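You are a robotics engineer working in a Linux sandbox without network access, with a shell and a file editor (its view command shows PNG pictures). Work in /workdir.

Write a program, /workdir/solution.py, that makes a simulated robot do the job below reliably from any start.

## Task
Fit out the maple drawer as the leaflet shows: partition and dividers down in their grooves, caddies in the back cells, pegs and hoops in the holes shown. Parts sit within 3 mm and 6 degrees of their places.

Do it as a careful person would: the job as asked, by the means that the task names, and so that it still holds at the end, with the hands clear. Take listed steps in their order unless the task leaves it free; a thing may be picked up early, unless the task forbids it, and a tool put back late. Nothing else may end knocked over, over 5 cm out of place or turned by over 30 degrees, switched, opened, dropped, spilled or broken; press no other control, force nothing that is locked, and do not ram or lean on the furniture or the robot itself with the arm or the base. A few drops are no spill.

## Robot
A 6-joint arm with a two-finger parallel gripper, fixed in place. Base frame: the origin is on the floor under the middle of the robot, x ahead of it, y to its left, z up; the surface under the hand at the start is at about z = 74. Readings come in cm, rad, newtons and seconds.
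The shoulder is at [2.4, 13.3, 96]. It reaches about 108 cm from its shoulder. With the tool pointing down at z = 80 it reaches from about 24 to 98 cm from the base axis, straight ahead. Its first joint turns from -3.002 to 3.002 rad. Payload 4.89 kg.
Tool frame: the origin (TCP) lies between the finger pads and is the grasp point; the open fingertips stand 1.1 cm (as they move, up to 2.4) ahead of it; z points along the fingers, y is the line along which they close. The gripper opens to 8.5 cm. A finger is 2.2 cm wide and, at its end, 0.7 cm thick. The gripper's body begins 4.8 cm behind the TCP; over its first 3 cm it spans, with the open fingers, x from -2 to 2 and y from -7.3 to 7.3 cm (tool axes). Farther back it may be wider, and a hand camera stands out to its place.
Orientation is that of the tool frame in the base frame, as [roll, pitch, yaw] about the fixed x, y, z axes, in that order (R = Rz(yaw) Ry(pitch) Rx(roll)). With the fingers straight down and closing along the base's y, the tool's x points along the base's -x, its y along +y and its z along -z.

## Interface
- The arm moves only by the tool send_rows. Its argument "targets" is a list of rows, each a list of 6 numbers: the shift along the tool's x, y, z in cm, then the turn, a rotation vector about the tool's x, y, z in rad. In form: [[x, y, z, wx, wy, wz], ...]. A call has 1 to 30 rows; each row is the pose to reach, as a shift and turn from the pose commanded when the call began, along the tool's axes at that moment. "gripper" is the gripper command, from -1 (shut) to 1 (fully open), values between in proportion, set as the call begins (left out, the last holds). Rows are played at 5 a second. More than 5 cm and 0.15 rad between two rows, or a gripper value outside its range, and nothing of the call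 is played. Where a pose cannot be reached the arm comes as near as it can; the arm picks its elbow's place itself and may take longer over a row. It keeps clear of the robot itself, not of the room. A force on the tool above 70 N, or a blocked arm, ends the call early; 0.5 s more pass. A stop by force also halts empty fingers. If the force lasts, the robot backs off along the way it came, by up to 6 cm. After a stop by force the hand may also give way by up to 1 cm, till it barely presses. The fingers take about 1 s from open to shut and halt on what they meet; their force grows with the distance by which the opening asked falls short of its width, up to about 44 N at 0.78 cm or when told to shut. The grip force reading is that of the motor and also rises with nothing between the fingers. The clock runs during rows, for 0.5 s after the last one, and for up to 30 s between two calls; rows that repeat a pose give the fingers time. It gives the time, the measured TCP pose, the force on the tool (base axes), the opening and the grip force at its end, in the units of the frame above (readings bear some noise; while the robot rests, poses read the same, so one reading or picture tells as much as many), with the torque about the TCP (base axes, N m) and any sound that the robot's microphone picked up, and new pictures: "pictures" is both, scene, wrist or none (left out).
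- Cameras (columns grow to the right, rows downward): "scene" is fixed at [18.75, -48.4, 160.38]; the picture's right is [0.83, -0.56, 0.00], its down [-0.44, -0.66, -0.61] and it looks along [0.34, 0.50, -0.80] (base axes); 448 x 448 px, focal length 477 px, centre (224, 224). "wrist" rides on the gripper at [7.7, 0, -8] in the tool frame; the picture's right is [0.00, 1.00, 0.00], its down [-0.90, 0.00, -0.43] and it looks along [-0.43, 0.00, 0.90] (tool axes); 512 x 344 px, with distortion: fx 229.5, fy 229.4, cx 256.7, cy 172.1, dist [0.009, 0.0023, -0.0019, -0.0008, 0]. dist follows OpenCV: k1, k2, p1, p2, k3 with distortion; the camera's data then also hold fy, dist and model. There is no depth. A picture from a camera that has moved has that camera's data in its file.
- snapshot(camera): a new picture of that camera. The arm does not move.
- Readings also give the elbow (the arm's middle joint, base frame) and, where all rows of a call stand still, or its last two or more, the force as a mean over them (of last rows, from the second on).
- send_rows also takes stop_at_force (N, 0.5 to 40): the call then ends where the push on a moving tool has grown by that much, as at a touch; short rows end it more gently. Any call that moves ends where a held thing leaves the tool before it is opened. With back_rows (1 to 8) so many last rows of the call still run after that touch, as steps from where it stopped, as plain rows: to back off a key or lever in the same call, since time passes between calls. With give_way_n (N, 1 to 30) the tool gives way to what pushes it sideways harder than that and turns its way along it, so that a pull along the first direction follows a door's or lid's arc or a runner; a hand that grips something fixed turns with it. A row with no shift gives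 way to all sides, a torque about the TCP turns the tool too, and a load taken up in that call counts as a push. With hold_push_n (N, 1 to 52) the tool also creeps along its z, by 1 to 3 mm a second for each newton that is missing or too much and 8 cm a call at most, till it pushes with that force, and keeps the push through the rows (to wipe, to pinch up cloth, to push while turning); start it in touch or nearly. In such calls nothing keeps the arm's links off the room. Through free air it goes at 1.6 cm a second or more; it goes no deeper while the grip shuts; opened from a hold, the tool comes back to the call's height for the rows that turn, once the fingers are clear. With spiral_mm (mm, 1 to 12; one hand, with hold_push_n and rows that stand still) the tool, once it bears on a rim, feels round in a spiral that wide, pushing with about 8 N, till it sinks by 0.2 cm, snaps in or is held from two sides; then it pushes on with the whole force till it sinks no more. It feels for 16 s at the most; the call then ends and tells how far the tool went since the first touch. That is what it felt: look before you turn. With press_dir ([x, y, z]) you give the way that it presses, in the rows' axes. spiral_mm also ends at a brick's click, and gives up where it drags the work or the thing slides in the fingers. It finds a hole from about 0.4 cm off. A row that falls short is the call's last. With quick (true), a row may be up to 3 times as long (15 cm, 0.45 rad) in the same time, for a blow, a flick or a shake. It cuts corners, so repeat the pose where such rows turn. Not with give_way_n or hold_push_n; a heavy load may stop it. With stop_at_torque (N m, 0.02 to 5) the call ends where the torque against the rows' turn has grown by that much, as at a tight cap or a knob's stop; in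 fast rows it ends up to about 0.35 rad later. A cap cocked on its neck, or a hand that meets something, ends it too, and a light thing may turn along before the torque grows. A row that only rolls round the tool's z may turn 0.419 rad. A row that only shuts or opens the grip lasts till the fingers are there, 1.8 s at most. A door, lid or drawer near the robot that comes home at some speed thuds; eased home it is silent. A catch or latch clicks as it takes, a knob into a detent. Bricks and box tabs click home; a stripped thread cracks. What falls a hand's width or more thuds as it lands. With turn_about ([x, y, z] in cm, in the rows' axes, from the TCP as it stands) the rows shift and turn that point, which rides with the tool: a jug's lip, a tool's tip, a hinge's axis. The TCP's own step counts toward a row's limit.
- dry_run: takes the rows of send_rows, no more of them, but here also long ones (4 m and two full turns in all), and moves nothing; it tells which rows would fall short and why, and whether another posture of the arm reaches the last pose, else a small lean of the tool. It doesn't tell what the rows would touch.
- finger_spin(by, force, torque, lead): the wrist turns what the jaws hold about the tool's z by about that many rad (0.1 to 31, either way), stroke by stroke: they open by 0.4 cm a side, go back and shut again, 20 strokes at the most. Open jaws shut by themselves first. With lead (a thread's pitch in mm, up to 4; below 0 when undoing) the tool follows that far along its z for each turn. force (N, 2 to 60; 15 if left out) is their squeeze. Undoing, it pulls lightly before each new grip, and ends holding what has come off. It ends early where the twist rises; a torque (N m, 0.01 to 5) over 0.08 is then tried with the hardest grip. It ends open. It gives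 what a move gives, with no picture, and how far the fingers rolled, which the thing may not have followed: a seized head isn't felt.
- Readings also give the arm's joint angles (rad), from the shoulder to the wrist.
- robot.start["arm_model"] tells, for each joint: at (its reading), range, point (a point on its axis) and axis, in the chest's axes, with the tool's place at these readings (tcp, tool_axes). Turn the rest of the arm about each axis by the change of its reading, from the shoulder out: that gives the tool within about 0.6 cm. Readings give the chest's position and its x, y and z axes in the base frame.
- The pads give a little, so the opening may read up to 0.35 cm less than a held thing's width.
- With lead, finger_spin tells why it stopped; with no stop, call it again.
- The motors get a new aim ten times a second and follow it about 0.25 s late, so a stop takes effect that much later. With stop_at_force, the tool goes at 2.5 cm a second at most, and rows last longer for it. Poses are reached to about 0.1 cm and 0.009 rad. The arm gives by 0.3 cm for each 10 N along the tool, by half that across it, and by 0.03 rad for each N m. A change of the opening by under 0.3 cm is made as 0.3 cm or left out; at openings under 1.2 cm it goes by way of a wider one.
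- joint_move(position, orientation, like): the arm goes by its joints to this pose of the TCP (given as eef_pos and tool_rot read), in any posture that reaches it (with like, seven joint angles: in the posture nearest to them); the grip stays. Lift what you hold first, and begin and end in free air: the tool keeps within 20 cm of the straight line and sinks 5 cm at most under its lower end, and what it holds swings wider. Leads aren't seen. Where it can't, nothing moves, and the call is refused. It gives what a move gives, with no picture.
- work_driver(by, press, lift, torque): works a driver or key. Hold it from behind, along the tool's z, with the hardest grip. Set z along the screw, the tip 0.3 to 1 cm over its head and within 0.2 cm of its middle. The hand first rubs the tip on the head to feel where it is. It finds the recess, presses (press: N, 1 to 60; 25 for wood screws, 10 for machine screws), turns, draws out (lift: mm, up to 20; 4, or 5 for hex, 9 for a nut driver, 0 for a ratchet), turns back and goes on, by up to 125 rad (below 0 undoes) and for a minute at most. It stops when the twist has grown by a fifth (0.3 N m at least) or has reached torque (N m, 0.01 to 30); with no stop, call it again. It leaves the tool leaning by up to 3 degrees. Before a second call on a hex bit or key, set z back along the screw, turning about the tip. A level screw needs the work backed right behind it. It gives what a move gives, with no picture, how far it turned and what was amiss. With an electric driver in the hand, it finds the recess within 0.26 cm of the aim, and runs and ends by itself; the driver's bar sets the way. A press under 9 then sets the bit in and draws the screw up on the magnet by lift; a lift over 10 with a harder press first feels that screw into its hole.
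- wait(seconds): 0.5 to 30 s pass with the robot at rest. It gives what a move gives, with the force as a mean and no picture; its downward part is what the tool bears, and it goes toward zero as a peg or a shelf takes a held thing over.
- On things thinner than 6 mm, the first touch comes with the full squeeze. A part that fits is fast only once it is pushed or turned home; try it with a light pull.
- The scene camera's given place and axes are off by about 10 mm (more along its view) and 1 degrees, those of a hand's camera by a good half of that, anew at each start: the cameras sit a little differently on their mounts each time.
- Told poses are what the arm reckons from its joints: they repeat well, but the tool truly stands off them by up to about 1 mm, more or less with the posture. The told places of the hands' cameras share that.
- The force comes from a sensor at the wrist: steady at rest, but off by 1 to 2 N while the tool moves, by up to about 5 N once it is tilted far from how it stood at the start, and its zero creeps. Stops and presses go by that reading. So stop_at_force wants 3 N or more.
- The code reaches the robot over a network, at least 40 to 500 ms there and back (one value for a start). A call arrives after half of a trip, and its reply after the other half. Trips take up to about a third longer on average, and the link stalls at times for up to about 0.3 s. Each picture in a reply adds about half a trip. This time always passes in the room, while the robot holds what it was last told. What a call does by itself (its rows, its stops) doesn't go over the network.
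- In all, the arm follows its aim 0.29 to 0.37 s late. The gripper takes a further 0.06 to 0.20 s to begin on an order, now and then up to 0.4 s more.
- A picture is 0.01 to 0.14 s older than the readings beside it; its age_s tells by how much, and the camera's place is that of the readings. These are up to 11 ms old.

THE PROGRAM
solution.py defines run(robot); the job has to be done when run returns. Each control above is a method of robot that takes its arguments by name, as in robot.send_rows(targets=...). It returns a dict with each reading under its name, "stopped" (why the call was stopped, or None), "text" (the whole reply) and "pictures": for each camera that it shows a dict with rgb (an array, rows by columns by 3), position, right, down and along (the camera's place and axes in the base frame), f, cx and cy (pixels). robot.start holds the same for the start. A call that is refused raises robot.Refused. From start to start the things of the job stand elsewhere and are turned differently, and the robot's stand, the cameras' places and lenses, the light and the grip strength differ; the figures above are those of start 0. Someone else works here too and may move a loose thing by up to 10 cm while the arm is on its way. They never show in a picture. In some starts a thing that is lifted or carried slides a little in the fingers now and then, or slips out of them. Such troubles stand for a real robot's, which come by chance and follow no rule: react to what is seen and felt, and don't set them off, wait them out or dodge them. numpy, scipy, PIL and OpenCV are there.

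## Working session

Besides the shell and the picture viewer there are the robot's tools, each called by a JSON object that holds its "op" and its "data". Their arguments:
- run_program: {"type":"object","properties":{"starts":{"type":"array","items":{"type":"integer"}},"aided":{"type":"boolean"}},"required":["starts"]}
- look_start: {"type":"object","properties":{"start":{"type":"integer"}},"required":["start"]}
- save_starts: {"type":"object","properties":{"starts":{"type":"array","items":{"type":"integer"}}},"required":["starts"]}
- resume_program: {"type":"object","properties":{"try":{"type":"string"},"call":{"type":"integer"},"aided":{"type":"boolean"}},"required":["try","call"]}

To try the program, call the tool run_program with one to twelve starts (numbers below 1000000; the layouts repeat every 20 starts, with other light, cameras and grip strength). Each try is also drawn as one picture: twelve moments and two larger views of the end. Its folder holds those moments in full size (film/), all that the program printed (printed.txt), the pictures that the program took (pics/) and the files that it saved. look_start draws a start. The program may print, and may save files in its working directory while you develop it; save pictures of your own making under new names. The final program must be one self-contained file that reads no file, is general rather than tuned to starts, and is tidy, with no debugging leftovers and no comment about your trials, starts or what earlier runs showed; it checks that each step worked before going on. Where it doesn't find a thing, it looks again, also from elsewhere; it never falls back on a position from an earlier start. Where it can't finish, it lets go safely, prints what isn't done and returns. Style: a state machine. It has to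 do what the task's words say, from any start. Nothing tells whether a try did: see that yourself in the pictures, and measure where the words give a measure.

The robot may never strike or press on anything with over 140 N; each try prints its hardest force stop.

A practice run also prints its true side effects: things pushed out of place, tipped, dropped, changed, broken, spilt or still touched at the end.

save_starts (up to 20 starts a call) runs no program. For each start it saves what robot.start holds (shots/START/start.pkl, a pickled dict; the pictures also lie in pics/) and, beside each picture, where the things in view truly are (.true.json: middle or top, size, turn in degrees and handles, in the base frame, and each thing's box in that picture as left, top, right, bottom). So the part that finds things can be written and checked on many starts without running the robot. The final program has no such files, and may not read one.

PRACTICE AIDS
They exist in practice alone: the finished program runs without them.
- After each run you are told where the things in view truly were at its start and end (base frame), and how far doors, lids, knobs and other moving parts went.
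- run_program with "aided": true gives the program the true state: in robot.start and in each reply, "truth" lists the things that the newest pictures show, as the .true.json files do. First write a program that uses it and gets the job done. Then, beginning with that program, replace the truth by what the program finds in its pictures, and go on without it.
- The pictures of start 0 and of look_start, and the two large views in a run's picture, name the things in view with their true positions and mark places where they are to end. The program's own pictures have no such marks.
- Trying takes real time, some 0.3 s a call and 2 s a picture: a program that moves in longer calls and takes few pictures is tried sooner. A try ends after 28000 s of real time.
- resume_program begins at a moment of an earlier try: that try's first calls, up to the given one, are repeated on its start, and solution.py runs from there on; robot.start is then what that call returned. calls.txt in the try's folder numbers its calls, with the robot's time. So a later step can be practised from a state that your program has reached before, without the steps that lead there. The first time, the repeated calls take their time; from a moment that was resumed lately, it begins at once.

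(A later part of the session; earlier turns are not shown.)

```bash
cd /workdir; cat src/g_world.py
```

```text
# ------------------------------------------------------------------------------ the parts and their places

Grip = collections.namedtuple("Grip", "tool width cost")
Slot = collections.namedtuple("Slot", "kind pose name")
X, Y, Z = np.eye(3)
BOTH_WAYS = [Frame(), level(0, 0, 0, np.pi)]
WIRE = 0.6


def grips(point, closing, width, depths, swings, shifts=(0.0,), approach=-Z, cost=0.0):
    """Tool poses in a part's frame: the fingertips pass the point by a depth, swung about the closing line."""
    found = []
    for depth, swing, shift, side in itertools.product(depths, mirrored(*swings) + [0], shifts, (1, -1)):
        y, z = side * closing, turn(swing * closing) @ approach
        x = cross(y, z)
        place = point + shift * cross(y, approach) + (depth - tip_reach(width)) * z
        found.append(Grip(Frame(place, np.c_[x, y, z]), width,
                          cost + abs(swing) + 1.5 * (depths[0] - depth) + 0.3 * abs(shift - shifts[0])))
    return found


def board_grips(thickness, shift):
    return grips([0, 0, -1.0], Y, thickness, (1.4, 0.5), (0.35, 0.7), (shift, -2.2, 2.2, -6.8, 6.8))


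def board_rescues(shape):
    """Grips for a fallen board: across its height from either face, and by its faces at any edge."""
    (length, thickness, height), found = np.round(shape.size, 1), []
    shifts = [0, *mirrored(2.2, 6.8, length / 2 - 2)]
    for side in (-1, 1):
        found += grips(shape.middle + side * (0.4 - thickness / 2) * -Y, Z, height, (0.25, 0.05, -0.15, -0.35),
                       (0.2, 0.35, 0.5), shifts, -side * Y, 1.0)
        found += grips(shape.middle + side * (height / 2 - 1) * Z, Y, thickness, (1.4, 0.5), (0.35, 0.7, 1.0),
                       shifts, -side * Z, 1.0)
        found += grips(shape.middle + side * (length / 2 - 1) * X, Y, thickness, (1.4,), (0.35, 0.7),
                       mirrored(1.2), -side * X, 1.0)
    return found


def hoop_grips(rolls):
    return [grip for roll in rolls for grip in grips([0, 0, 0], turn(roll * X) @ Y, 1.43, (1.35, 0.6), (0.3, 0.6),
                                                     approach=turn(roll * X) @ -Z, cost=abs(roll))]


def body_grips(point, closing, width, depths, approaches, shifts=(0.0,)):
    return [grip for approach in approaches
            for grip in grips(point, closing, width, depths, (0.25, 0.5), shifts, approach, 1.0)]


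class Kind:
    """A sort of thing.

    colour: its mean and spread beside the table's; rise: how high over the table it rests as supplied;
    holds: grips for putting it in; rescues: further grips for a fallen one; turns: the ways round it fits;
    lies: the ways it can be laid down; entry: how far over its goal it meets its place;
    play: the yaw that its place allows; wobble: its roll in the fingers.
    """

    def __init__(self, shape, colour, rise=0.0, holds=(), rescues=(), turns=BOTH_WAYS, lies=QUARTER_TURNS[1:3],
                 entry=6.1, play=0.0035, wobble=0.001):
        self.shape, self.colour, self.turns, self.lies = shape, colour, turns, lies
        self.entry, self.play, self.wobble = entry, play, wobble
        self.stances = [(np.eye(3), rise)] + [(QUARTER_TURNS[3], 0.06)] * (shape is PEG)
        self.grips = sorted(holds, key=lambda grip: grip.cost)
        self.all_grips = sorted([*holds, *rescues], key=lambda grip: grip.cost)
        self.sames = turns if shape is PEG else [Frame()]

    def squared(self, pose):
        """A round thing that leans is taken to be turned about its own z so that its y is level."""
        if self.shape is not PEG or abs(pose.R[2, 2]) > 0.99:
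            return pose
        return pose @ level(0, 0, 0, np.arctan2(-pose.R[2, 1], -pose.R[2, 0]))

    def rested(self, pose):
        """The nearest pose in which the thing rests."""
        pose = self.squared(pose)
        axes, rise = max(self.stances, key=lambda stance: stance[0][2] @ pose.R[2])
        x, y, _ = pose(self.shape.middle)
        return level(x, y, TABLE_Z + rise, Frame(R=pose.R @ axes.T).yaw) @ self.shape.lying(axes)


PARTITIONS = Kind(PARTITION, ((0.43, -0.16, -0.7), (0.07, 0.12, 0.45)), 0.8, board_grips(1.2, 0),
                  board_rescues(PARTITION), [Frame()])
LONGS = Kind(LONG_DIVIDER, ((0.36, -0.16, -0.1), (0.08, 0.09, 0.45)), 0.8, board_grips(0.8, 0),
             board_rescues(LONG_DIVIDER))
CROSSES = Kind(CROSS_DIVIDER, ((0.58, -0.31, -0.42), (0.08, 0.11, 0.4)), 0.8, board_grips(0.8, 1.3),
               board_rescues(CROSS_DIVIDER))
CADDIES = Kind(CADDY, ((0.14, 0.1, -0.6), (0.055, 0.06, 0.55)), 0.0,
               grips([0, 0, -0.9], Y, 1.2, (1.1, 0.5), (0.3, 0.6, 0.85))
               + grips([0, 0, -0.9], X, 3.4, (0.9, 0.5), (0.3, 0.6, 0.85), cost=2.0),
               body_grips([0, 0, -0.9], Y, 1.2, (0.9, 0), (X, -X))
               + body_grips([0, 0, -0.9], X, 3.4, (1.0, 0.4), (Y, -Y))
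               + body_grips([0, 0, -5.5], X, 5.26, (0.5, -0.7), (Z, Y, -Y))
               + body_grips([0, 0, -5.5], Y, 7.26, (0.3, -0.6), (Z, X, -X))
               + [grip for side in (-1, 1) for point, closing, width, approach, shifts in (
                   ([0, 3.5 * side, -5.5], X, 5.26, Y, [0]), ([0, 3.5 * side, -5.5], Z, 3.8, Y, [0]),
                   ([2.5 * side, 0, -5.5], Z, 3.8, X, mirrored(1.9)))
                  for grip in body_grips(point, closing, width, (1.5, 0.7), [-side * approach], shifts)],
               lies=QUARTER_TURNS[:5], play=0.02)
HOOPS = Kind(HOOP, ((0.19, 0.1, -0.43), (0.045, 0.055, 0.33)), 0.6,
             hoop_grips((0, -0.3, 0.3, -0.6, 0.6, -0.9, 0.9))
             + [grip for side in (-1, 1) for grip in grips([6.45 * side, 0, -2.6], X, WIRE, (0.7, 0.3, 0.05, -0.2),
                                                           (0.4, 0.7, 0.85, 0.95, 1.05, 1.15), cost=3.0)],
             hoop_grips(mirrored(1.2, 1.57, 1.9, 2.3, 2.7, 3.1))
             + [grip for side, z in itertools.product((-6.45, 6.45), (-3, -5.4))
                for grip in body_grips([side, 0, z], X, WIRE, (1.0, 0.5), (Y, -Y))]
             + [grip for x in (-4.2, 4.2) for grip in body_grips([x, 0, 0], Z, WIRE, (1.0, 0.5), (Y, -Y))],
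             entry=0.9, play=0.007, wobble=0.01)
PEGS = Kind(PEG, ((0.44, -0.17, -0.62), (0.08, 0.1, 0.35)), 0.0,
            grips([0, 0, -1.3], Y, 1.97, (0.8,), (0.25, 0.5))
            + grips([0, 0, -2.0], Y, 1.97, (0.6, 0.35, 0.15), (0.5, 0.8, 0.95, 1.1, 1.25), cost=0.5)
            + grips([0, 0, -1.0], Y, 1.97, (0.5, 0.2), (0.25, 0.5), cost=2.5),
            body_grips([0, 0, -3.5], Y, 1.97, (0.8, 0.45), [X], (0, *mirrored(1.5, 2.7)))
            + body_grips([0, 0, -5.5], Y, 1.97, (0.8,), [Z])
            + [grip for skew, roll in itertools.product((0, *mirrored(0.11, 0.22)), (0, 0.13))
               for grip in grips(PEG.middle, turn(roll * Z) @ turn(skew * X) @ Z, 7.25, (0.7, 0.45), (),
                                 (0, *mirrored(0.3, 0.6)), turn(roll * Z) @ X, 3.0 + 5 * abs(skew))],
            [level(0, 0, 0, yaw) for yaw in np.arange(24) * np.pi / 12], QUARTER_TURNS[::3], entry=0.9, play=1.0)
FIXTURES = [Kind(LEAFLET, ((0.19, 0.06, 0.3), (0.06, 0.06, 0.28))),
            Kind(HOOP_BOARD, ((0.23, -0.14, 0.38), (0.04, 0.05, 0.2)))]
BOARDS = [PARTITIONS, LONGS, CROSSES]

# The leaflet's steps in their order, in the drawer's frame.
SLOTS = ([Slot(PARTITIONS, level(0, 9.645, 5.0), "partition")]
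         + [Slot(LONGS, level(0, y, 4.6), "long divider") for y in (16.5, 22.905)]
         + [Slot(CROSSES, level(x, 19.73, 4.6, np.pi / 2), "cross divider") for x in (4.4, -4.4)]
         + [Slot(CADDIES, level(8.65, y, 6.4, np.pi / 2), "caddy") for y in (13.17, 19.7, 26.17)]
         + [Slot(HOOPS, level(x, 0, 7.25, np.pi / 2), "hoop") for x in (10, 6, 2)]
         + [Slot(PEGS, level(x, y, 6.6), "peg") for x in (-2, -10) for y in (6.45, -2.15)])
# Flat tops of the drawer's walls.
RIMS = [level(0, -9.7, RIM), level(0, 29.8, RIM), level(13.26, 10, RIM, np.pi / 2)]
STOCK = collections.Counter(FIXTURES + [slot.kind for slot in SLOTS])


class Part:
    """A thing that has been found. One that lies askew keeps its pictures, as one alone does not place it."""

    def __init__(self, kind, pose, views=()):
        self.kind, self.shape, self.pose, self.views, self.slot = kind, kind.shape, pose, list(views), None

    @property
    def askew(self):
        return bool(self.views)

    @property
    def middle(self):
        return self.pose(self.shape.middle)


# ------------------------------------------------------------------------------ what is known of the table

SEEN = 0.48
# The least edge support and colour share for a thing to be worth another look, and to count as found.
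# The second pair is for fallen things, whose faces may be lit differently.
LIKELY, PLAIN = [(0.36, 0.5), (0.55, -0.3)], [(SEEN, 0.05), (0.66, -0.25)]
RESTING = np.array([0.5, 0.5, 0.03, 0.003, 0.003, 0.1])
ASKEW = np.array([0.5, 0.5, 0.5, 0.1, 0.1, 0.1])
SEATED = np.array([0.2, 0.06, 0.1, 0.002, 0.002, 0.003])
# Ways a part can slip in the fingers: how much less likely that is than a slide downward, its spread along the
# tool's x and z and about its y, and the shifts, slides and swings to start from.
SLIPS = [(0.03, (0.1, 0.02, 0.003), (-0.6, -0.3, 0.3, 0.6), [0], [0]),
         (0.0, (0.005, 0.15, 0.003), [0], np.arange(0.3, 2.5, 0.2), [0]),
         (0.08, (0.3, 0.4, 0.05), [0], np.arange(-0.5, 2.1, 0.5), np.arange(-0.4, 0.41, 0.1))]


def along(axes, spread):
    """A spread of shifts and turns, given along other axes."""
    return np.sqrt(np.reshape(spread, (2, 3)) ** 2 @ axes ** 2).ravel()


def nearest(poses, pose):
    """The one of the poses that is most like a given one."""
    return max(poses, key=lambda other: np.sum(other.R * pose.R) - 0.1 * norm(other.p - pose.p))


def solid_of(things):
    return sum((shape.solid.placed(pose) for shape, pose in things), Solid())


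class Obstacles:
    """The table and the things on it."""

    def __init__(self, things, floor=TABLE_Z):
        self.solid, self.floor = solid_of(things), floor
        self.skin = np.concatenate([pose(shape.skin) for shape, pose in things] + [np.zeros((1, 3))])

    def gap(self, shape, pose):
        """About how far a shape at this pose stays from everything."""
        points, skin = pose(shape.skin), pose.local(self.skin)
        skin = skin[(np.abs(skin - shape.middle) < shape.size / 2 + 1.5).all(1)]
        low = points[points[:, 2] < TABLE_Z + 11]
        near = self.solid.near(pose(shape.middle), norm(shape.size) / 2)
        return min(shape.solid.distance(skin).min(initial=9), near.distance(low).min(initial=9),
                   points[:, 2].min() - self.floor)

    @staticmethod
    def cells(points):
        return tuple(np.clip(points[:, :2] + 100.5, 0, 259).astype(int).T)

    def heights(self):
        heights = np.full((260, 260), TABLE_Z, np.float32)
        np.maximum.at(heights, self.cells(self.skin), self.skin[:, 2])
        return ndimage.maximum_filter(heights, 5)

    def rise(self, points):
        """How far these points have to go up to be over everything."""
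        return (self.heights[self.cells(points)] - points[:, 2]).max()


class World:
    """The things found so far.

    lost: places where missing things may be, the latest last; berths: where the boards and hoops stood at first.
    Since a part was last put down, failures: the places and widths of the grips tried on fallen parts;
    blocked: the poses that the tool did not get to for something in its way.
    """

    def __init__(self):
        self.lens, self.drawer, self.table, self.rack = Lens(), None, None, None
        self.parts, self.lost, self.berths, self.failures, self.blocked = [], [], [], [], []

    def things(self, without=None):
        things = [(DRAWER, self.drawer), (RACK, self.rack)]
        things += [(part.shape, part.pose) for part in self.parts if part is not without]
        return [(shape, pose) for shape, pose in things if pose]

    def screen(self, without=None):
        return solid_of(self.things(without))

    def missing(self, kind):
        return STOCK[kind] - sum(part.kind is kind for part in self.parts)

    def empty_slots(self):
        return [slot for slot in SLOTS if all(part.slot is not slot for part in self.parts)]

    def next_slot(self, part):
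        return part.slot or next(slot for slot in self.empty_slots() if slot.kind is part.kind)

    def in_drawer(self, part):
        return (np.abs(self.drawer.local(part.middle) - DRAWER.middle) < DRAWER.size / 2)[:2].all()

    def without(self, parts):
        other = copy.copy(self)
        other.parts = [part for part in self.parts if part not in parts]
        return other

    def goals(self, slot):
        return [self.drawer @ slot.pose @ way for way in slot.kind.turns]

    def seated(self, pose, slot):
        """Whether a pose is that of a slot. A peg is told by its middle, as its two ends look much alike."""
        goal = nearest(self.goals(slot), pose)
        if slot.kind is PEGS:
            return norm(pose(PEG.middle) - goal(PEG.middle)) < 0.55 and abs(pose.R[2, 2]) > 0.996
        return norm(pose.p - goal.p) < 0.35 and norm(goal.step_to(pose)[3:]) < 0.08

    def seat(self, part, slot):
        part.slot, part.pose, part.views = slot, nearest(self.goals(slot), part.pose), []

    def forget(self, part):
        self.parts.remove(part)
        self.suspect(part.middle)

    def suspect(self, point):
        self.lost = [other for other in self.lost if norm((other - point)[:2]) > 8] + [point]

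    def track_drawer(self, views):
        """Follow the drawer, and the parts in it; False if the pictures show that it is not where it was."""
        screen = solid_of(self.things()[1:])
        pose = fit_edges(views, DRAWER, self.drawer, [0.5, 0.5, 0, 0, 0, 0.03], (6, 3, 2), screen)
        matches = [match_holes(view, pose, 0.25) for view in views]
        hits, by_holes = edge_hits(views, DRAWER, pose, screen), sum(len(match.holes) for match in matches) >= 8
        log("   drawer edges", self.drawer.step_to(pose)[[0, 1, 5]] * [1, 1, 1000], "sup %.2f n %d" % (edge_support(views, DRAWER, pose, screen), len(hits)), [len(m.holes) for m in matches], pose.step_to(fit_holes(matches, pose))[[0, 1, 5]] * [1, 1, 1000] if by_holes else "")  #dev
        if len(hits) > 40 and hits.mean() < (0.4 if by_holes or len(views) == 1 else 0.62):
            return False
        if by_holes or len(hits) > 40:
            self.move_drawer(fit_holes(matches, pose) if by_holes else pose)
        return True

    def move_drawer(self, pose):
        for part in self.parts:
            if part.slot:
                part.pose = pose @ self.drawer.inverse() @ part.pose
        self.drawer = pose

    def find_drawer(self, views):
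        pose = best_drawer(views, [pose for view in views for pose, _ in grid_guesses(view)])
        if pose:
            self.move_drawer(pose)
        return bool(pose) and self.track_drawer(views)

    def track(self, part, views, earlier=(), least=0.42):
        """Follow a part in new pictures, with the help of earlier ones; False if they show that it has gone."""
        screen = self.screen(part)
        spread = ASKEW if part.askew else along(part.pose.R, RESTING)
        pose = fit_edges([*(part.views or earlier), *views], part.shape, part.pose, spread, (7, 4, 2), screen)
        hits, colour = edge_hits(views, part.shape, pose, screen), colour_share(views, part.kind, pose, screen)
        log("   track", nm(part), "sup %.2f col %.2f n %d" % (hits.sum() / max(len(hits), 1), colour, len(hits)), "step", pose.p - part.pose.p, "%.3f" % norm(part.pose.step_to(pose)[3:]), "err", terr(part, pose))  #dev
        if len(hits) < 35:
            return True
        if hits.mean() < least - 0.1 * (colour > 0.5):
            return False
        part.pose = part.kind.squared(pose)
        if part.askew:
            part.views = (part.views + views)[-6:]
            self.brought_to_rest(part)
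        return True

    def fit_seated(self, part, slot, views):
        return fit_edges(views, part.shape, nearest(self.goals(slot), part.pose), SEATED, (5, 3, 2), self.screen(part))

    def sits(self, part, slot, views):
        """Whether the pictures show a part in a slot. Several of them also tell whether it is all the way down."""
        screen, pose = self.screen(part), self.fit_seated(part, slot, views)
        support, colour = edge_support(views, part.shape, pose, screen), colour_share(views, part.kind, pose, screen)
        log("   sits", nm(part), "sup %.2f col %.2f" % (support, colour), (self.drawer @ slot.pose).local(pose.p))  #dev
        if len(views) > 1:
            other = fit_edges(views, part.shape, pose.raised(0.5), ASKEW, (5, 3, 2), screen)
            log("     or", "sup %.2f" % edge_support(views, part.shape, other, screen), pose.step_to(other))  #dev
            if not self.seated(other, slot) and edge_support(views, part.shape, other, screen) > support + 0.15:
                return False
        return support > 0.33 and colour > -0.85 and (part.kind not in (HOOPS, PEGS) or support + 0.2 * colour > 0.42)

    def in_sight(self, part, views):
        return len(edge_hits(views, part.shape, part.pose, self.screen(part))) > 60

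    def confirm(self, part, views):
        if not self.in_sight(part, views):
            return True
        return self.sits(part, part.slot, views) if part.slot else self.track(part, views)

    def update(self, views, around=None, lenient=False):
        """Check what the pictures should show and look for what is missing; only around a point if one is given.

        Fallen things are looked for only near where they went missing, since other things may look like them.
        """
        if not self.track_drawer(views):
            self.find_drawer(views)
        near = [part for part in self.parts
                if around is None or part.shape.solid.distance(part.pose.local(around))[0] < 20]
        for part in [part for part in near if not self.confirm(part, views)]:
            self.forget(part)
        for kind in (3 if around is None else 2) * list(STOCK):
            if self.missing(kind):
                self.find(kind, views, around, False)
            self.find_rack()
        for point, kind in itertools.product(self.lost[-2:] if around is None else [around], STOCK):
            if self.missing(kind) and kind not in FIXTURES and self.lost:
                self.find(kind, views, point, True, lenient)
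        for slot in self.empty_slots():
            part = Part(slot.kind, self.goals(slot)[0])
            if self.missing(slot.kind) and self.in_sight(part, views) and self.sits(part, slot, views):
                self.seat(part, slot)
                self.parts.append(part)

    def find_rack(self):
        """The rack is told by the five boards that stand in it."""
        boards = [part for part in self.parts if part.kind in BOARDS and not part.slot]
        if not self.rack and len(boards) == 5:
            yaw = np.angle(np.sum([np.exp(2j * part.pose.yaw) for part in boards])) / 2
            self.rack = level(*np.mean([part.middle[:2] for part in boards], 0), TABLE_Z, yaw)
            self.berths += [(part.shape, self.rack @ level(0, 4.2 * round(self.rack.local(part.middle)[1] / 4.2), 0.8))
                            for part in boards]

    def supported(self, part):
        """Whether a part is over the table and rests on it or on other things."""
        return self.table.holds(part.middle) and abs(Obstacles(self.things()).gap(part.shape, part.pose)) < 0.9

    def find(self, kind, views, around, askew, lenient=False):
        """Add the missing things of a kind that the pictures show, the plainest first; if lenient, likely ones too."""
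        search = Search([Clues(view, self.things()) for view in views], kind, askew)
        cloud = self.table.cloud(around, np.inf if kind in FIXTURES else 112)
        found = list(filter(None, (self.polished(search, views, pose) for pose in search.candidates(cloud))))
        while found and self.missing(kind):
            screen = self.screen()
            found = [part for part in found if np.mean(screen.distance(part.pose(kind.shape.probes[0])) < 0) < 0.15
                     and (kind in FIXTURES or self.supported(part))]
            merits = np.reshape([(edge_support(views, kind.shape, part.pose, screen),
                                  colour_share(views, kind, part.pose, screen)) for part in found], (-1, 2))
            log("  find", nm(Part(kind, None)), askew, *["%.2f,%.2f/%.1f" % (*m, norm(terr(p, p.pose))) + "*" * int(p.askew) for m, p in sorted(zip(merits, found), key=lambda e: -e[0] @ [1, .4])[:4]])  #dev
            likely, plain = (merits @ [1, 0.4] * (merits[:, None] > least[:1 + askew]).all(2).any(1)
                             for least in (LIKELY, LIKELY if lenient else PLAIN))
            if not plain.any():
                if askew and likely.any():
                    self.suspect(found[likely.argmax()].middle)
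                return
            part = found.pop(plain.argmax())
            slots = [slot for slot in self.empty_slots() if slot.kind is kind and self.seated(part.pose, slot)]
            if slots:
                self.seat(part, slots[0])
            self.parts.append(part)

    def polished(self, search, views, pose):
        """A guess as a part, fitted to the edges and turned the right way round."""
        kind, shape, screen = search.kind, search.shape, self.screen()

        def fitted(start, spread, reaches=(3, 2)):
            return fit_edges(views, shape, start, spread, reaches, screen)

        def evidence(other):
            return (edge_hits(views, shape, other, screen) - 0.4).sum() + 2 * other.R[2, 2]

        pose = fitted(pose, ASKEW if search.fallen else along(pose.R, RESTING))
        if edge_support(views, shape, pose, screen) < 0.7 * SEEN:
            return None
        pose = max((fitted(pose @ shape.turned(axes), ASKEW) for axes in HALF_TURNS), key=evidence)
        for _ in range(3 * search.fallen):
            steps = RANDOM.normal(size=(4, 6)) * np.r_[0.4, 0.4, 0.4, 0.7 / shape.radii]
            starts = [(pose @ shape.turned(turn(step[3:]))).shifted(step[:3]) for step in steps]
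            pose = max([pose] + [fitted(start, 2 * ASKEW, (7, 4, 3, 2)) for start in starts], key=evidence)
        return self.brought_to_rest(Part(kind, kind.squared(pose), views))

    def brought_to_rest(self, part):
        """Take a part that seems askew to rest as usual, if its pictures bear that out nearly as well."""
        screen, pose = self.screen(part), part.kind.rested(part.pose)
        pose = fit_edges(part.views, part.shape, pose, along(pose.R, RESTING), (3, 2), screen)
        loose, resting = (edge_support(part.views, part.shape, other, screen) for other in (part.pose, pose))
        if resting > loose - 0.1:
            part.pose, part.views = pose, []
        return part

    def track_swivel(self, part, view):
        """Follow a hoop that may have turned about the wire or the sleeve that the fingers hold."""
        pads, screen = part.pose.local(view.tool(2 * Z)), self.screen(part)
        line, axis, _ = min(HOOP.rods, key=lambda rod: norm(rod[0] - pads).min())
        swivel, spread = 0.05 * np.r_[cross(line[0], axis), axis], [0.1] * 3 + [0.01] * 3

        def fitted(sag):
            pose = fit_edges([view], HOOP, part.pose @ hinged(line[0], sag * axis), spread, (5, 3, 2), screen, swivel)
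            return (edge_hits([view], HOOP, pose, screen) - 0.25).sum() - 8 * abs(sag), pose

        merit, pose = max(map(fitted, np.arange(-20, 21) * 0.06), key=lambda fit: fit[0])
        log("   swivel", part.pose.step_to(pose)[3:], "%.0f" % merit, "err", terr(part, pose))  #dev
        if merit > 5:
            part.pose = pose

    def track_held(self, part, view, loose):
        """Follow a part in the fingers, where it may have slid, and swung too if it is loose; False if not seen."""
        if loose and part.kind is HOOPS:
            self.track_swivel(part, view)
        hold, screen = view.tool.inverse() @ part.pose, self.screen(part)

        def fitted(shift, slide, swing, slack):
            start = (view.tool.nudged([shift, 0, 0, 0, swing, 0]) @ hold).raised(-slide)
            spread = along(hold.R, [slack[0], 0.15, slack[1], part.kind.wobble, slack[2], part.kind.wobble])
            pose = fit_edges([view], part.shape, start, spread, (5, 3, 2), screen)
            crosswise = edge_hits([view], part.shape, pose, screen, 0.7)
            merit = edge_support([view], part.shape, pose, screen) + (crosswise.sum() + 0.8) / (len(crosswise) + 2)
            return merit / 2, pose

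        best = firm = fitted(0, 0, 0, (0.15, 0.15, 0.03) if loose else (0.02, 0.02, 0.003))
        notes = [best]  #dev
        for doubt, slack, *starts in SLIPS[:2 + loose]:
            merit, pose = max((fitted(*start, slack) for start in itertools.product(*starts)), key=lambda fit: fit[0])
            notes.append((merit, pose))  #dev
            merit -= doubt + np.clip(0.16 * norm(pose(part.shape.foot) - firm[1](part.shape.foot)), 0.085, 0.24)
            if merit > best[0]:
                best = merit, pose
        log("   held", nm(part), *["%s%.2f %s" % ("*" * (p is best[1]), s, ((view.tool.inverse() @ p @ hold.inverse()).step_to(Frame()) * [-1, -1, -1, -1000, -1000, -1000])[[0, 1, 2, 4]]) for s, p in notes], "err", terr(part, best[1]))  #dev
        self.notes = notes  #dev
        if best[0] > 0.27:
            part.pose = best[1]
        return best[0] > 0.27
```

```bash
cd /workdir; cat src/h_plan.py src/b_arm.py
```

```text
# ------------------------------------------------------------------------------ planning

HOVER, WIDEST = 6.5, 8.5
SIGHT = np.array([-0.3, 0.0, 0.954])
Plan = collections.namedtuple("Plan", "cost part grip pick opening aside", defaults=[None] * 5)
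Shove = collections.namedtuple("Shove", "part start end drags")


def fits_round(shape, grip, opening):
    """Whether the open hand stays clear of the shape that it is to grip."""
    hand = hand_shape(round(opening, 1))
    return min(shape.solid.distance(grip.tool(hand.skin)).min(),
               hand.solid.distance(grip.tool.local(shape.skin)).min()) > 0.15


def alike(tool, other):
    """Whether two poses of the tool put the fingers in about the same places."""
    return norm(tool.p - other.p) < 1.2 and np.abs(np.diag(tool.R.T @ other.R)).min() > 0.98


def remembered(items):
    """An iterator whose copies share what has been worked out once."""
    return itertools.tee(items, 1)[0]


class Planner:
    """Chooses grips and ways that the arm reaches and that keep clear of things; with a slack, less strictly."""

    def __init__(self, arm, world, slack=0.0):
        self.arm, self.world, self.slack = arm, world, slack

    def bolder(self):
        return Planner(self.arm, self.world, 0.3)

    def strain(self, tool, lift):
        """How far the wrist has to roll for a pose of the tool; infinite if the arm cannot work there."""
        if not all(self.arm.reaches(pose, 0.7 - self.slack) for pose in (tool, tool.backed(HOVER), tool.raised(lift))):
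            return np.inf
        return 0.04 * self.arm.posture(tool)[1] ** 2

    def crowding(self, tool, widths, obstacles):
        """How near the hand comes to things at a pose and on its way there; infinite if it would touch."""
        gap = np.inf
        for width, back in [(width, 0) for width in widths] + [(max(widths), 2), (max(widths), 5)]:
            gap = min(gap, obstacles.gap(hand_shape(round(width, 1)), tool.backed(back)))
            if gap < 0.1 - self.slack:
                return np.inf
        wrist = self.arm.wrist_points(tool)
        if min(obstacles.solid.distance(wrist).min(), wrist[:, 2].min() - TABLE_Z) < 7.5 - 2 * self.slack:
            return np.inf
        return 1.5 * max(1.2 - gap, 0) ** 2

    def best_tool(self, tools, widths, obstacles, lift, bound):
        """The cost and the pose of the best of these tool poses, if it costs less than the bound."""
        best = bound, None
        leans = np.arccos(np.clip([-tool.R[2, 2] for tool in tools], -1, 1))
        costs = 2 * leans ** 2 + 0.5 * leans + [0.08 * (3 - np.sum(tool.R * self.arm.aim.R)) for tool in tools]
        for index in np.argsort(costs):
            tool, cost = tools[index], costs[index]
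            if cost < best[0] and leans[index] < 1.3 + self.slack / 4:
                cost += self.strain(tool, lift)
                cost += self.crowding(tool, widths, obstacles) if cost < best[0] else 0
                best = (cost, tool) if cost < best[0] else best
        return best

    def place(self, part, hold, width, goals, obstacles=None, bound=np.inf):
        """The cost and the tool's pose for putting a part, held this way, on the best of the goals."""
        tools = [goal @ hold.inverse() for goal in goals]
        tools = [tool for tool in tools if tool.R[2] @ CAMERA_ON_TOOL > 3 - 3 * self.slack]
        obstacles = obstacles or Obstacles(self.world.things(part))
        return self.best_tool(tools, [min(width + 1, WIDEST)], obstacles, part.kind.entry + 2, bound)

    def take(self, part, pose, grip, obstacles, bound=np.inf):
        """The best plan for closing the fingers on a part in a pose with a given grip; or None."""
        best, tools = Plan(bound), [pose @ way @ grip.tool for way in part.kind.sames]
        tools = [tool for tool in tools if not any(alike(tool, other) for other in self.world.blocked)]
        if not tools or sum(width == grip.width and norm(place - pose(part.shape.middle)) < 3
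                            for place, width in self.world.failures) > 2:
            return None
        for spare, extra in ((2.0, 0.0), (1.1, 0.8)):
            opening, least = min(grip.width + spare, WIDEST), grip.cost + extra
            if least < best.cost:
                cost, tool = self.best_tool(tools, [opening, grip.width], obstacles, 3, best.cost - least)
                if tool and fits_round(part.shape, grip, opening):
                    best = Plan(least + cost, part, grip, tool, opening)
        return best if best.part else None

    def pick(self, part, goals, grips, pose=None):
        """The best plan for taking a part, as it is or from another pose, to one of the goals; or None."""
        best, obstacles = Plan(np.inf), Obstacles(self.world.things(part))
        for grip in grips:
            plan = grip.cost < best.cost and self.take(part, pose or part.pose, grip, obstacles, best.cost)
            if plan:
                cost, end = self.place(part, grip.tool.inverse(), grip.width, goals, obstacles, best.cost - plan.cost)
                best = plan._replace(cost=plan.cost + cost) if end else best
        return best if best.part else None

    def berths(self, part):
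        """Poses in the places that parts came from: as supplied, and for a board in the rack also on its end."""
        shape, others = part.shape, Obstacles(self.world.things(part)[2:])
        slots = [slot for owner, slot in self.world.berths if abs(owner.size[1] - shape.size[1]) < 0.1]
        upright = [shape.lying(axes) for axes in HALF_TURNS[:2]]
        if part.kind not in BOARDS:
            poses = [slot @ pose for slot in slots for pose in upright]
            return [pose for pose in poses if others.gap(shape, pose.raised(1.8)) > 0.7], []
        slots = sorted(slots, key=lambda slot: -others.gap(shape, slot.raised(1) @ upright[0]))[:1]
        on_end = [shape.lying(QUARTER_TURNS[3] @ axes).shifted(end * X) for axes in HALF_TURNS for end in (-6.4, 6.4)]
        return [[slot @ pose for slot in slots for pose in poses if others.gap(shape, slot @ pose) > 0.7]
                for poses in (upright, on_end)]

    def clearings(self, part, lies):
        """Poses of a part that lies in one of these ways, at the two places with the most room around them."""
        table, obstacles, poses = self.world.table, Obstacles(self.world.things(part)), []
        points = table.points[np.abs(norm((table.points - self.arm.shoulder)[..., :2]) - 60) < 17]
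        room = np.minimum(0.7 * table.room(points), obstacles.solid.distance(points + 0.5 * UP))
        for _ in range(2):
            point = points[room.argmax()]
            room[norm(points - point) < 20] = 0
            poses += [level(*point, yaw) @ part.shape.lying(axes) for axes in lies for yaw in np.arange(8) * np.pi / 4]
        return [pose for pose in poses if obstacles.gap(part.shape, pose.raised(1.0)) > 0.95
                and table.room(pose(part.shape.skin)).min() > 2]

    def asides(self, part):
        """Yields lists of poses to put a part down in: one move from its slot, two moves, flat, as it is."""
        kind, (upright, on_end), clearings = part.kind, self.berths(part), self.clearings(part, part.kind.lies)

        def leading_to(ends, grips, poses):
            return [pose @ way for pose in poses if ends and self.pick(part, ends, grips, pose) for way in kind.sames]

        goals, ready = self.world.goals(self.world.next_slot(part)), []
        for poses in (upright, on_end if kind in BOARDS else clearings):
            poses = leading_to(goals, kind.grips, poses)
            ready += poses
            yield poses
        yield on_end if kind in BOARDS else leading_to(ready, kind.all_grips, clearings * (kind is not PEGS))
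        yield [pose @ way for pose in clearings for way in kind.sames]
        yield self.clearings(part, [part.pose.R])

    def open_grips(self, part, pose):
        """The grips with which the fingers get round a part in a pose."""
        obstacles = Obstacles(self.world.things(part))
        return (grip for grip in part.kind.all_grips if self.take(part, pose, grip, obstacles))

    def detour(self, part, asides, pose=None):
        """A plan for putting a part aside, as it is or from another pose; or None."""
        grips = list(self.open_grips(part, pose or part.pose))
        for poses in copy.copy(asides) if grips else []:
            plan = poses and self.pick(part, poses, grips, pose)
            if plan:
                return plan._replace(aside=poses)
        return None

    def slides(self, part, way, things=None):
        """Whether a part can go this way without pressing into what it touches or meeting anything else."""
        for thing in self.world.things(part) if things is None else things:
            obstacle = Obstacles([thing], -np.inf)
            gaps = [obstacle.gap(part.shape, part.pose.shifted(shift)) for shift in spaced(0 * way, way, 0.6)]
            if min(gaps) < (0.4 if gaps[0] > 0.7 else min(gaps[0], 0) - 0.25):
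                return False
        return True

    def neighbours(self, part):
        """The caddies, hoops and pegs near a part that may be moved for its sake, the nearest first."""
        gaps = {other: other.shape.solid.distance(other.pose.local(part.pose(part.shape.skin))).min()
                for other in self.world.parts if other.kind in (CADDIES, HOOPS, PEGS) and other is not part
                and (self.world.in_drawer(part) or not other.slot)}
        return [other for other in sorted(gaps, key=gaps.get) if gaps[other] < 9]

    def put_away(self, others, part):
        """A plan for putting one of the others aside, the first that can be, well clear of a part; or None."""
        near = Obstacles([(part.shape, part.pose)], -np.inf)

        def asides(other):
            return ([pose for pose in poses if near.gap(other.shape, pose) > 5] for poses in self.asides(other))

        return next(filter(None, (self.detour(other, remembered(asides(other))) for other in others)), None)

    def make_room(self, part, method):
        """A plan for putting aside a neighbour, so that a method of the planner will work for the part; or None."""
        near = self.neighbours(part)
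        for count in range(len(near)):
            if method(Planner(self.arm, self.world.without(near[:count + 1]))):
                return self.put_away(near[count::-1], part)
        return None

    def passes(self, start, end, obstacles):
        """Whether the shut hand can go straight from one pose to another."""
        return all(self.strain(pose, 0) + self.crowding(pose, [0.0], obstacles) < np.inf
                   for pose in [start] + self.arm.between(start, end, 1.5, 1))

    def roll(self, part, way):
        """A plan for rolling a flat peg this way, as far as the fingertips stay on it; or None."""
        obstacles, axis = Obstacles(self.world.things(part)), part.pose.R[:, 2]
        for behind, lean, shift, half in itertools.product((1.9, 1.3, 0.8), (0, 0.15, 0.3), (0, -1.5, 1.5), (0, np.pi)):
            tilt = turn(lean * cross(UP, way))
            touch = Frame(part.pose(PEG.pivot) + shift * axis + tilt @ ((1.1 - behind) * way + 0.98 * UP),
                          tilt @ hand_axes(np.arctan2(way[1], way[0]) + half)).backed(tip_reach(0))
            end = touch.shifted(2 * (behind - 0.15) * way)
            if self.passes(touch, end, obstacles):
                return self.slides(part, way) and Shove(part, touch.backed(1.2), end.backed(1.2), True)
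        return None

    def roll_free(self, part):
        """A plan for rolling a flat peg toward the nearest place where the fingers can get round it; or None."""
        if part.kind is not PEGS or abs(part.pose.R[2, 2]) > 0.15:
            return None
        bare, ahead = Planner(self.arm, self.world.without(self.neighbours(part))), unit(cross(part.pose.R[:, 2], UP))
        ways = (side * length * ahead for length in np.arange(1.0, 10.0) for side in (-1, 1))
        way = next((unit(way) for way in ways
                    if bare.slides(part, way) and next(bare.open_grips(part, part.pose.shifted(way)), None)), None)
        if way is None:
            return None
        return self.roll(part, way) or self.make_room(part, lambda planner: planner.roll(part, way))

    def stroke(self, part, way, drags):
        """A plan for moving a part this way with the shut fingers, pushing from behind or dragging from above."""
        obstacles, alone = Obstacles(self.world.things(part)), Obstacles([(part.shape, part.pose)])
        hand, heading, toward = hand_shape(0.0), np.arctan2(way[1], way[0]), -UP if drags else unit(way)
        for lean, depth, quarter in itertools.product((0, 0.28, -0.28), (0.7, 0.2), (1, 3, 0, 2)):
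            axes = turn(lean * toward) @ hand_axes(heading + quarter * np.pi / 2)
            tool = Frame(part.pose(part.shape.pivot), axes).backed(tip_reach(0) - depth)
            poses = (tool.shifted(-back * toward) for back in np.arange(16, 0, -0.3))
            touch = next((pose for pose in poses if alone.gap(hand, pose) < 0.1), tool)
            start, end = touch.shifted(-1.2 * toward), touch.shifted(way)
            if self.passes(start, end, obstacles):
                return Shove(part, start, end, drags)
        return None

    def climb(self, part):
        """A plan for dragging a board that lies tilted against something low up onto it; or None."""
        upward = part.pose.R[:, 2] * np.sign(part.pose.R[2, 2])
        if part.kind in BOARDS and 0.3 < upward[2] < 0.8 and self.slides(part, 3 * upward):
            return self.stroke(part, 4 * upward, True)
        return None

    def shoves(self, part):
        """Yields plans for moving a part along the ground, each with the pose that it leads to."""
        longest = part.pose.R[:, part.shape.size.argmax()]
        flat = part.kind in BOARDS and abs(part.pose.R[2, 1]) > 0.55
        for eighths, length in itertools.product(((0, 4), (2, 6, 1, 3, 5, 7)), (6.0, 9.5, 13.0)):
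            for eighth in eighths:
                way = length * spin(np.arctan2(longest[1], longest[0]) + eighth * np.pi / 4) @ X
                if self.world.table.room(part.middle[None] + way)[0] > 7 and self.slides(part, way):
                    shove = self.stroke(part, way, False) or flat and self.stroke(part, way, True)
                    if shove:
                        yield shove, part.pose.shifted(way)

    def options(self, part):
        """Yields a plan for a part, or None, for each way of getting at it, from the simplest on."""
        slot, asides, shoves = self.world.next_slot(part), remembered(self.asides(part)), remembered(self.shoves(part))
        above = (other for other in self.neighbours(part) if not self.slides(part, 8 * UP, [(other.shape, other.pose)]))
        yield part.askew and self.put_away(above, part)
        yield slot is self.world.empty_slots()[0] and self.pick(part, self.world.goals(slot), part.kind.grips)
        yield self.detour(part, asides)
        yield next((shove for shove, pose in copy.copy(shoves) if self.detour(part, asides, pose)), None)
        yield self.make_room(part, lambda planner: planner.detour(part, asides))
        yield self.roll_free(part)
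        yield self.bolder().detour(part, asides)
        others = [shove for shove, _ in shoves]
        yield self.climb(part) or others and others[RANDOM.integers(len(others))]

    def plan(self, parts):
        """The simplest plan for one of these parts. Those in the drawer come first, those under others last."""
        def urgency(part):
            return not self.world.in_drawer(part), not self.slides(part, 6 * UP)

        def distance(part):
            return norm(part.middle - self.world.drawer(self.world.next_slot(part).pose.p))

        parts = sorted(parts, key=lambda part: (urgency(part), not part.askew, distance(part)))
        for _, group in itertools.groupby(parts, urgency):
            group = list(group)  #dev
            for rank, plans in enumerate(itertools.zip_longest(*map(self.options, group))):
                log("   chose", rank, *["%s %s %s" % (p.middle, p.pose.R[2], bool(q)) for p, q in zip(group, plans) if q or rank and p.askew])  #dev
                if any(plans):
                    return next(filter(None, plans))
        return None

    def uprighting(self, hoop):
        """Tool poses that stand a held hoop up about its feet, so that its free leg cannot sag; if there is room."""
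        axis, obstacles = hoop.pose.R[:, 2], Obstacles(self.world.things(hoop))
        poses = [hinged(hoop.pose(HOOP.foot), swing * unit(cross(axis, UP))).raised(0.8) @ self.arm.aim
                 for swing in np.linspace(0, angle(axis, UP), 16)]
        return poses * all(self.strain(pose, 0) + self.crowding(pose, [WIRE], obstacles) < np.inf for pose in poses)

    def route(self, end, held=None):
        """Waypoints that take the hand, and a part in it, over everything to a pose."""
        start, obstacles = self.arm.aim, Obstacles(self.world.things(held))
        body = np.concatenate([hand_shape(width).skin for width in (0.0, WIDEST)])
        if held:
            body = np.concatenate([body, self.arm.pose.local(held.pose(held.shape.skin))])
        height = min(start.p[2], end.p[2])
        for _ in range(4):
            over = [self.arm.drawn_in(pose.at_height(max(height, pose.p[2]))) for pose in (start, end)]
            path = [over[0]] + self.arm.between(*over, 2.0, 0.1)
            rises = [pose.p[2] + obstacles.rise(pose(body)) + 2.6 for pose in path]
            if all(rise < pose.p[2] + 0.3 for rise, pose in zip(rises, path)):
                break
            height = max(rises)
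        return over

    def viewpoint(self, eye, target, yaw):
        """A pose of the tool that puts the camera at the eye, or as near as it gets, looking at the target."""
        inward = unit((self.arm.shoulder - eye) * [1, 1, 0])
        for way in range(0, 60, 2):
            place, axes = eye + way * inward, hand_axes(yaw)
            sight, wanted = axes @ SIGHT, unit(target - place)
            axes = turn(unit(cross(sight, wanted)) * angle(sight, wanted)) @ axes
            pose = Frame(place - axes @ CAMERA_ON_TOOL, axes)
            if self.arm.reaches(pose, 1.5):
                return pose
        return None

# ------------------------------------------------------------------------------ the arm

JAW_WIDTHS = [0.0, 0.84, 1.71, 3.04, 4.25, 6.45, 8.53]
JAW_ORDERS = [-1.0, -0.8, -0.6, -0.3, 0.0, 0.5, 1.0]
CAMERA_ON_TOOL = np.array([7.7, 0.0, -8.0])
WRIST_TO_TCP, WRIST_LINK, SIDE_OFFSET, ARM_SPAN = 24.2, 10.0, 13.4, 81.6
ROLL_LIMIT = 3.05


def tip_reach(width):
    """How far the fingertips stand ahead of the TCP at this opening."""
    return 2.4 - 1.3 * (width / 8.5) ** 2.2


def tool_pose(reply):
    return Frame(reply["eef_pos"], Rotation.from_euler("xyz", reply["tool_rot"]).as_matrix())


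class Arm:
    """Moves the tool through poses given in the base frame."""

    def __init__(self, robot):
        self.robot = robot
        self.shoulder = np.add(robot.start["chest position"], robot.start["arm_model"]["point"][0])
        self.read(robot.start)
        self.aim = self.pose

    def read(self, reply):
        self.reply = reply
        self.pose = tool_pose(reply)
        self.force = np.array(reply.get("mean force", reply["wrist_force"]), float)
        self.width = reply["width"]
        self.stopped = bool(reply["stopped"]) or any("out of reach" in key for key in reply)

    def links(self, pose):
        """The wrist's middle, and the directions of its short link and of its offset to the side."""
        wrist = pose.p - WRIST_TO_TCP * pose.R[:, 2]
        x, y, _ = wrist - self.shoulder
        heading = np.arctan2(y, x) - np.arcsin(SIDE_OFFSET / max(np.hypot(x, y), 14.0))
        side = np.array([-np.sin(heading), np.cos(heading), 0.0])
        return wrist, unit(cross(side, pose.R[:, 2])), side

    def wrist_points(self, pose):
        wrist, link, side = self.links(pose)
        return wrist + np.cumsum([0 * link, WRIST_LINK * link, -SIDE_OFFSET * side], 0)

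    def posture(self, pose):
        """The first joint's angle, the last joint's angle and the reach to spare at a pose."""
        wrist, link, side = self.links(pose)
        roll = np.arctan2(cross(link, pose.R[:, 0]) @ pose.R[:, 2], link @ pose.R[:, 0])
        span = norm(wrist + WRIST_LINK * link - SIDE_OFFSET * side - self.shoulder)
        return np.arctan2(-side[0], side[1]), roll, min(ARM_SPAN - span, span - 17.0)

    def reaches(self, pose, spare):
        _, roll, reach = self.posture(pose)
        return reach > spare and abs(roll) < ROLL_LIMIT - 0.1 * min(spare, 0.7)

    def drawn_in(self, pose):
        """The pose, moved toward the shoulder as far as it takes to reach it."""
        inward = unit((self.shoulder - pose.p) * [1, 1, 0])
        poses = (pose.shifted(inward * way) for way in range(30))
        return next((other for other in poses if self.posture(other)[2] > 0.7), pose)

    def split(self, pose):
        """A pose as position, lean and a yaw counted the way the last joint can turn."""
        lean = unit(cross(-UP, pose.R[:, 2])) * angle(-UP, pose.R[:, 2])
        yaw = Frame(R=turn(-lean) @ pose.R @ DOWN).yaw
        heading, roll, _ = self.posture(pose)
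        return np.r_[pose.p, lean, heading - roll + wrap(yaw - heading + roll)]

    def between(self, start, end, stride, swing):
        a, b = self.split(start), self.split(end)
        count = max(norm(b[:3] - a[:3]) / stride, (norm(b[3:6] - a[3:6]) + abs(b[6] - a[6])) / swing)
        count = max(1, int(np.ceil(count)))
        steps = [a + (b - a) * (k + 1) / count for k in range(count)]
        return [Frame(s[:3], turn(s[3:6]) @ spin(s[6]) @ DOWN) for s in steps]

    def play(self, poses, **options):
        """Send one call. Rows count from the robot's own aim, which is followed by where the tool comes to rest."""
        rows = [[float(value) for value in self.aim.step_to(pose)] for pose in poses]
        self.read(self.robot.send_rows(targets=rows, **options))
        self.aim = self.pose if self.stopped or "hold_push_n" in options else poses[-1]
        if rows[-2:-1] == rows[-1:]:
            self.aim = self.aim.nudged(0.3 * self.aim.step_to(self.pose))
        return not self.stopped

    def move(self, *waypoints, stride=4.5, swing=0.13, rest=1, width=None, **options):
        """Go through the waypoints on straight lines; False if the arm was stopped on the way."""
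        poses, start = [], self.aim
        for waypoint in waypoints:
            poses += self.between(start, waypoint, stride, swing)
            start = waypoint
        poses += [start] * rest
        if width is not None:
            options["gripper"] = float(np.interp(width, JAW_WIDTHS, JAW_ORDERS))
        while poses:
            count = 1
            while count < min(30, len(poses)) and norm(self.aim.step_to(poses[count])[3:]) < 2.0:
                count += 1
            batch, poses = poses[:count], poses[count:]
            if not self.play(batch, **options):
                return False
        return True

    def feel(self, pose, force=5.0):
        """Go slowly toward a pose; False if something was touched first."""
        return self.move(pose, stride=0.5, stop_at_force=force)

    def jaws(self, width):
        return self.move(rest=3, width=width)

    def turned_as(self, pose, tolerances):
        return bool((np.abs(turn_vector(pose.R @ self.pose.R.T)) < tolerances).all())

    def settle(self, pose, tolerances):
        """Go to a pose till the tool's turn is right. The motors ignore tiny turns, so it swings in anew each time."""
        self.move(pose, stride=2.5, rest=2)
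        for _ in range(3):
            if not self.stopped and not self.turned_as(pose, tolerances):
                self.move(pose @ Frame(R=turn(RANDOM.normal(size=3) * 0.012)), pose, rest=2)
        return not self.stopped
```

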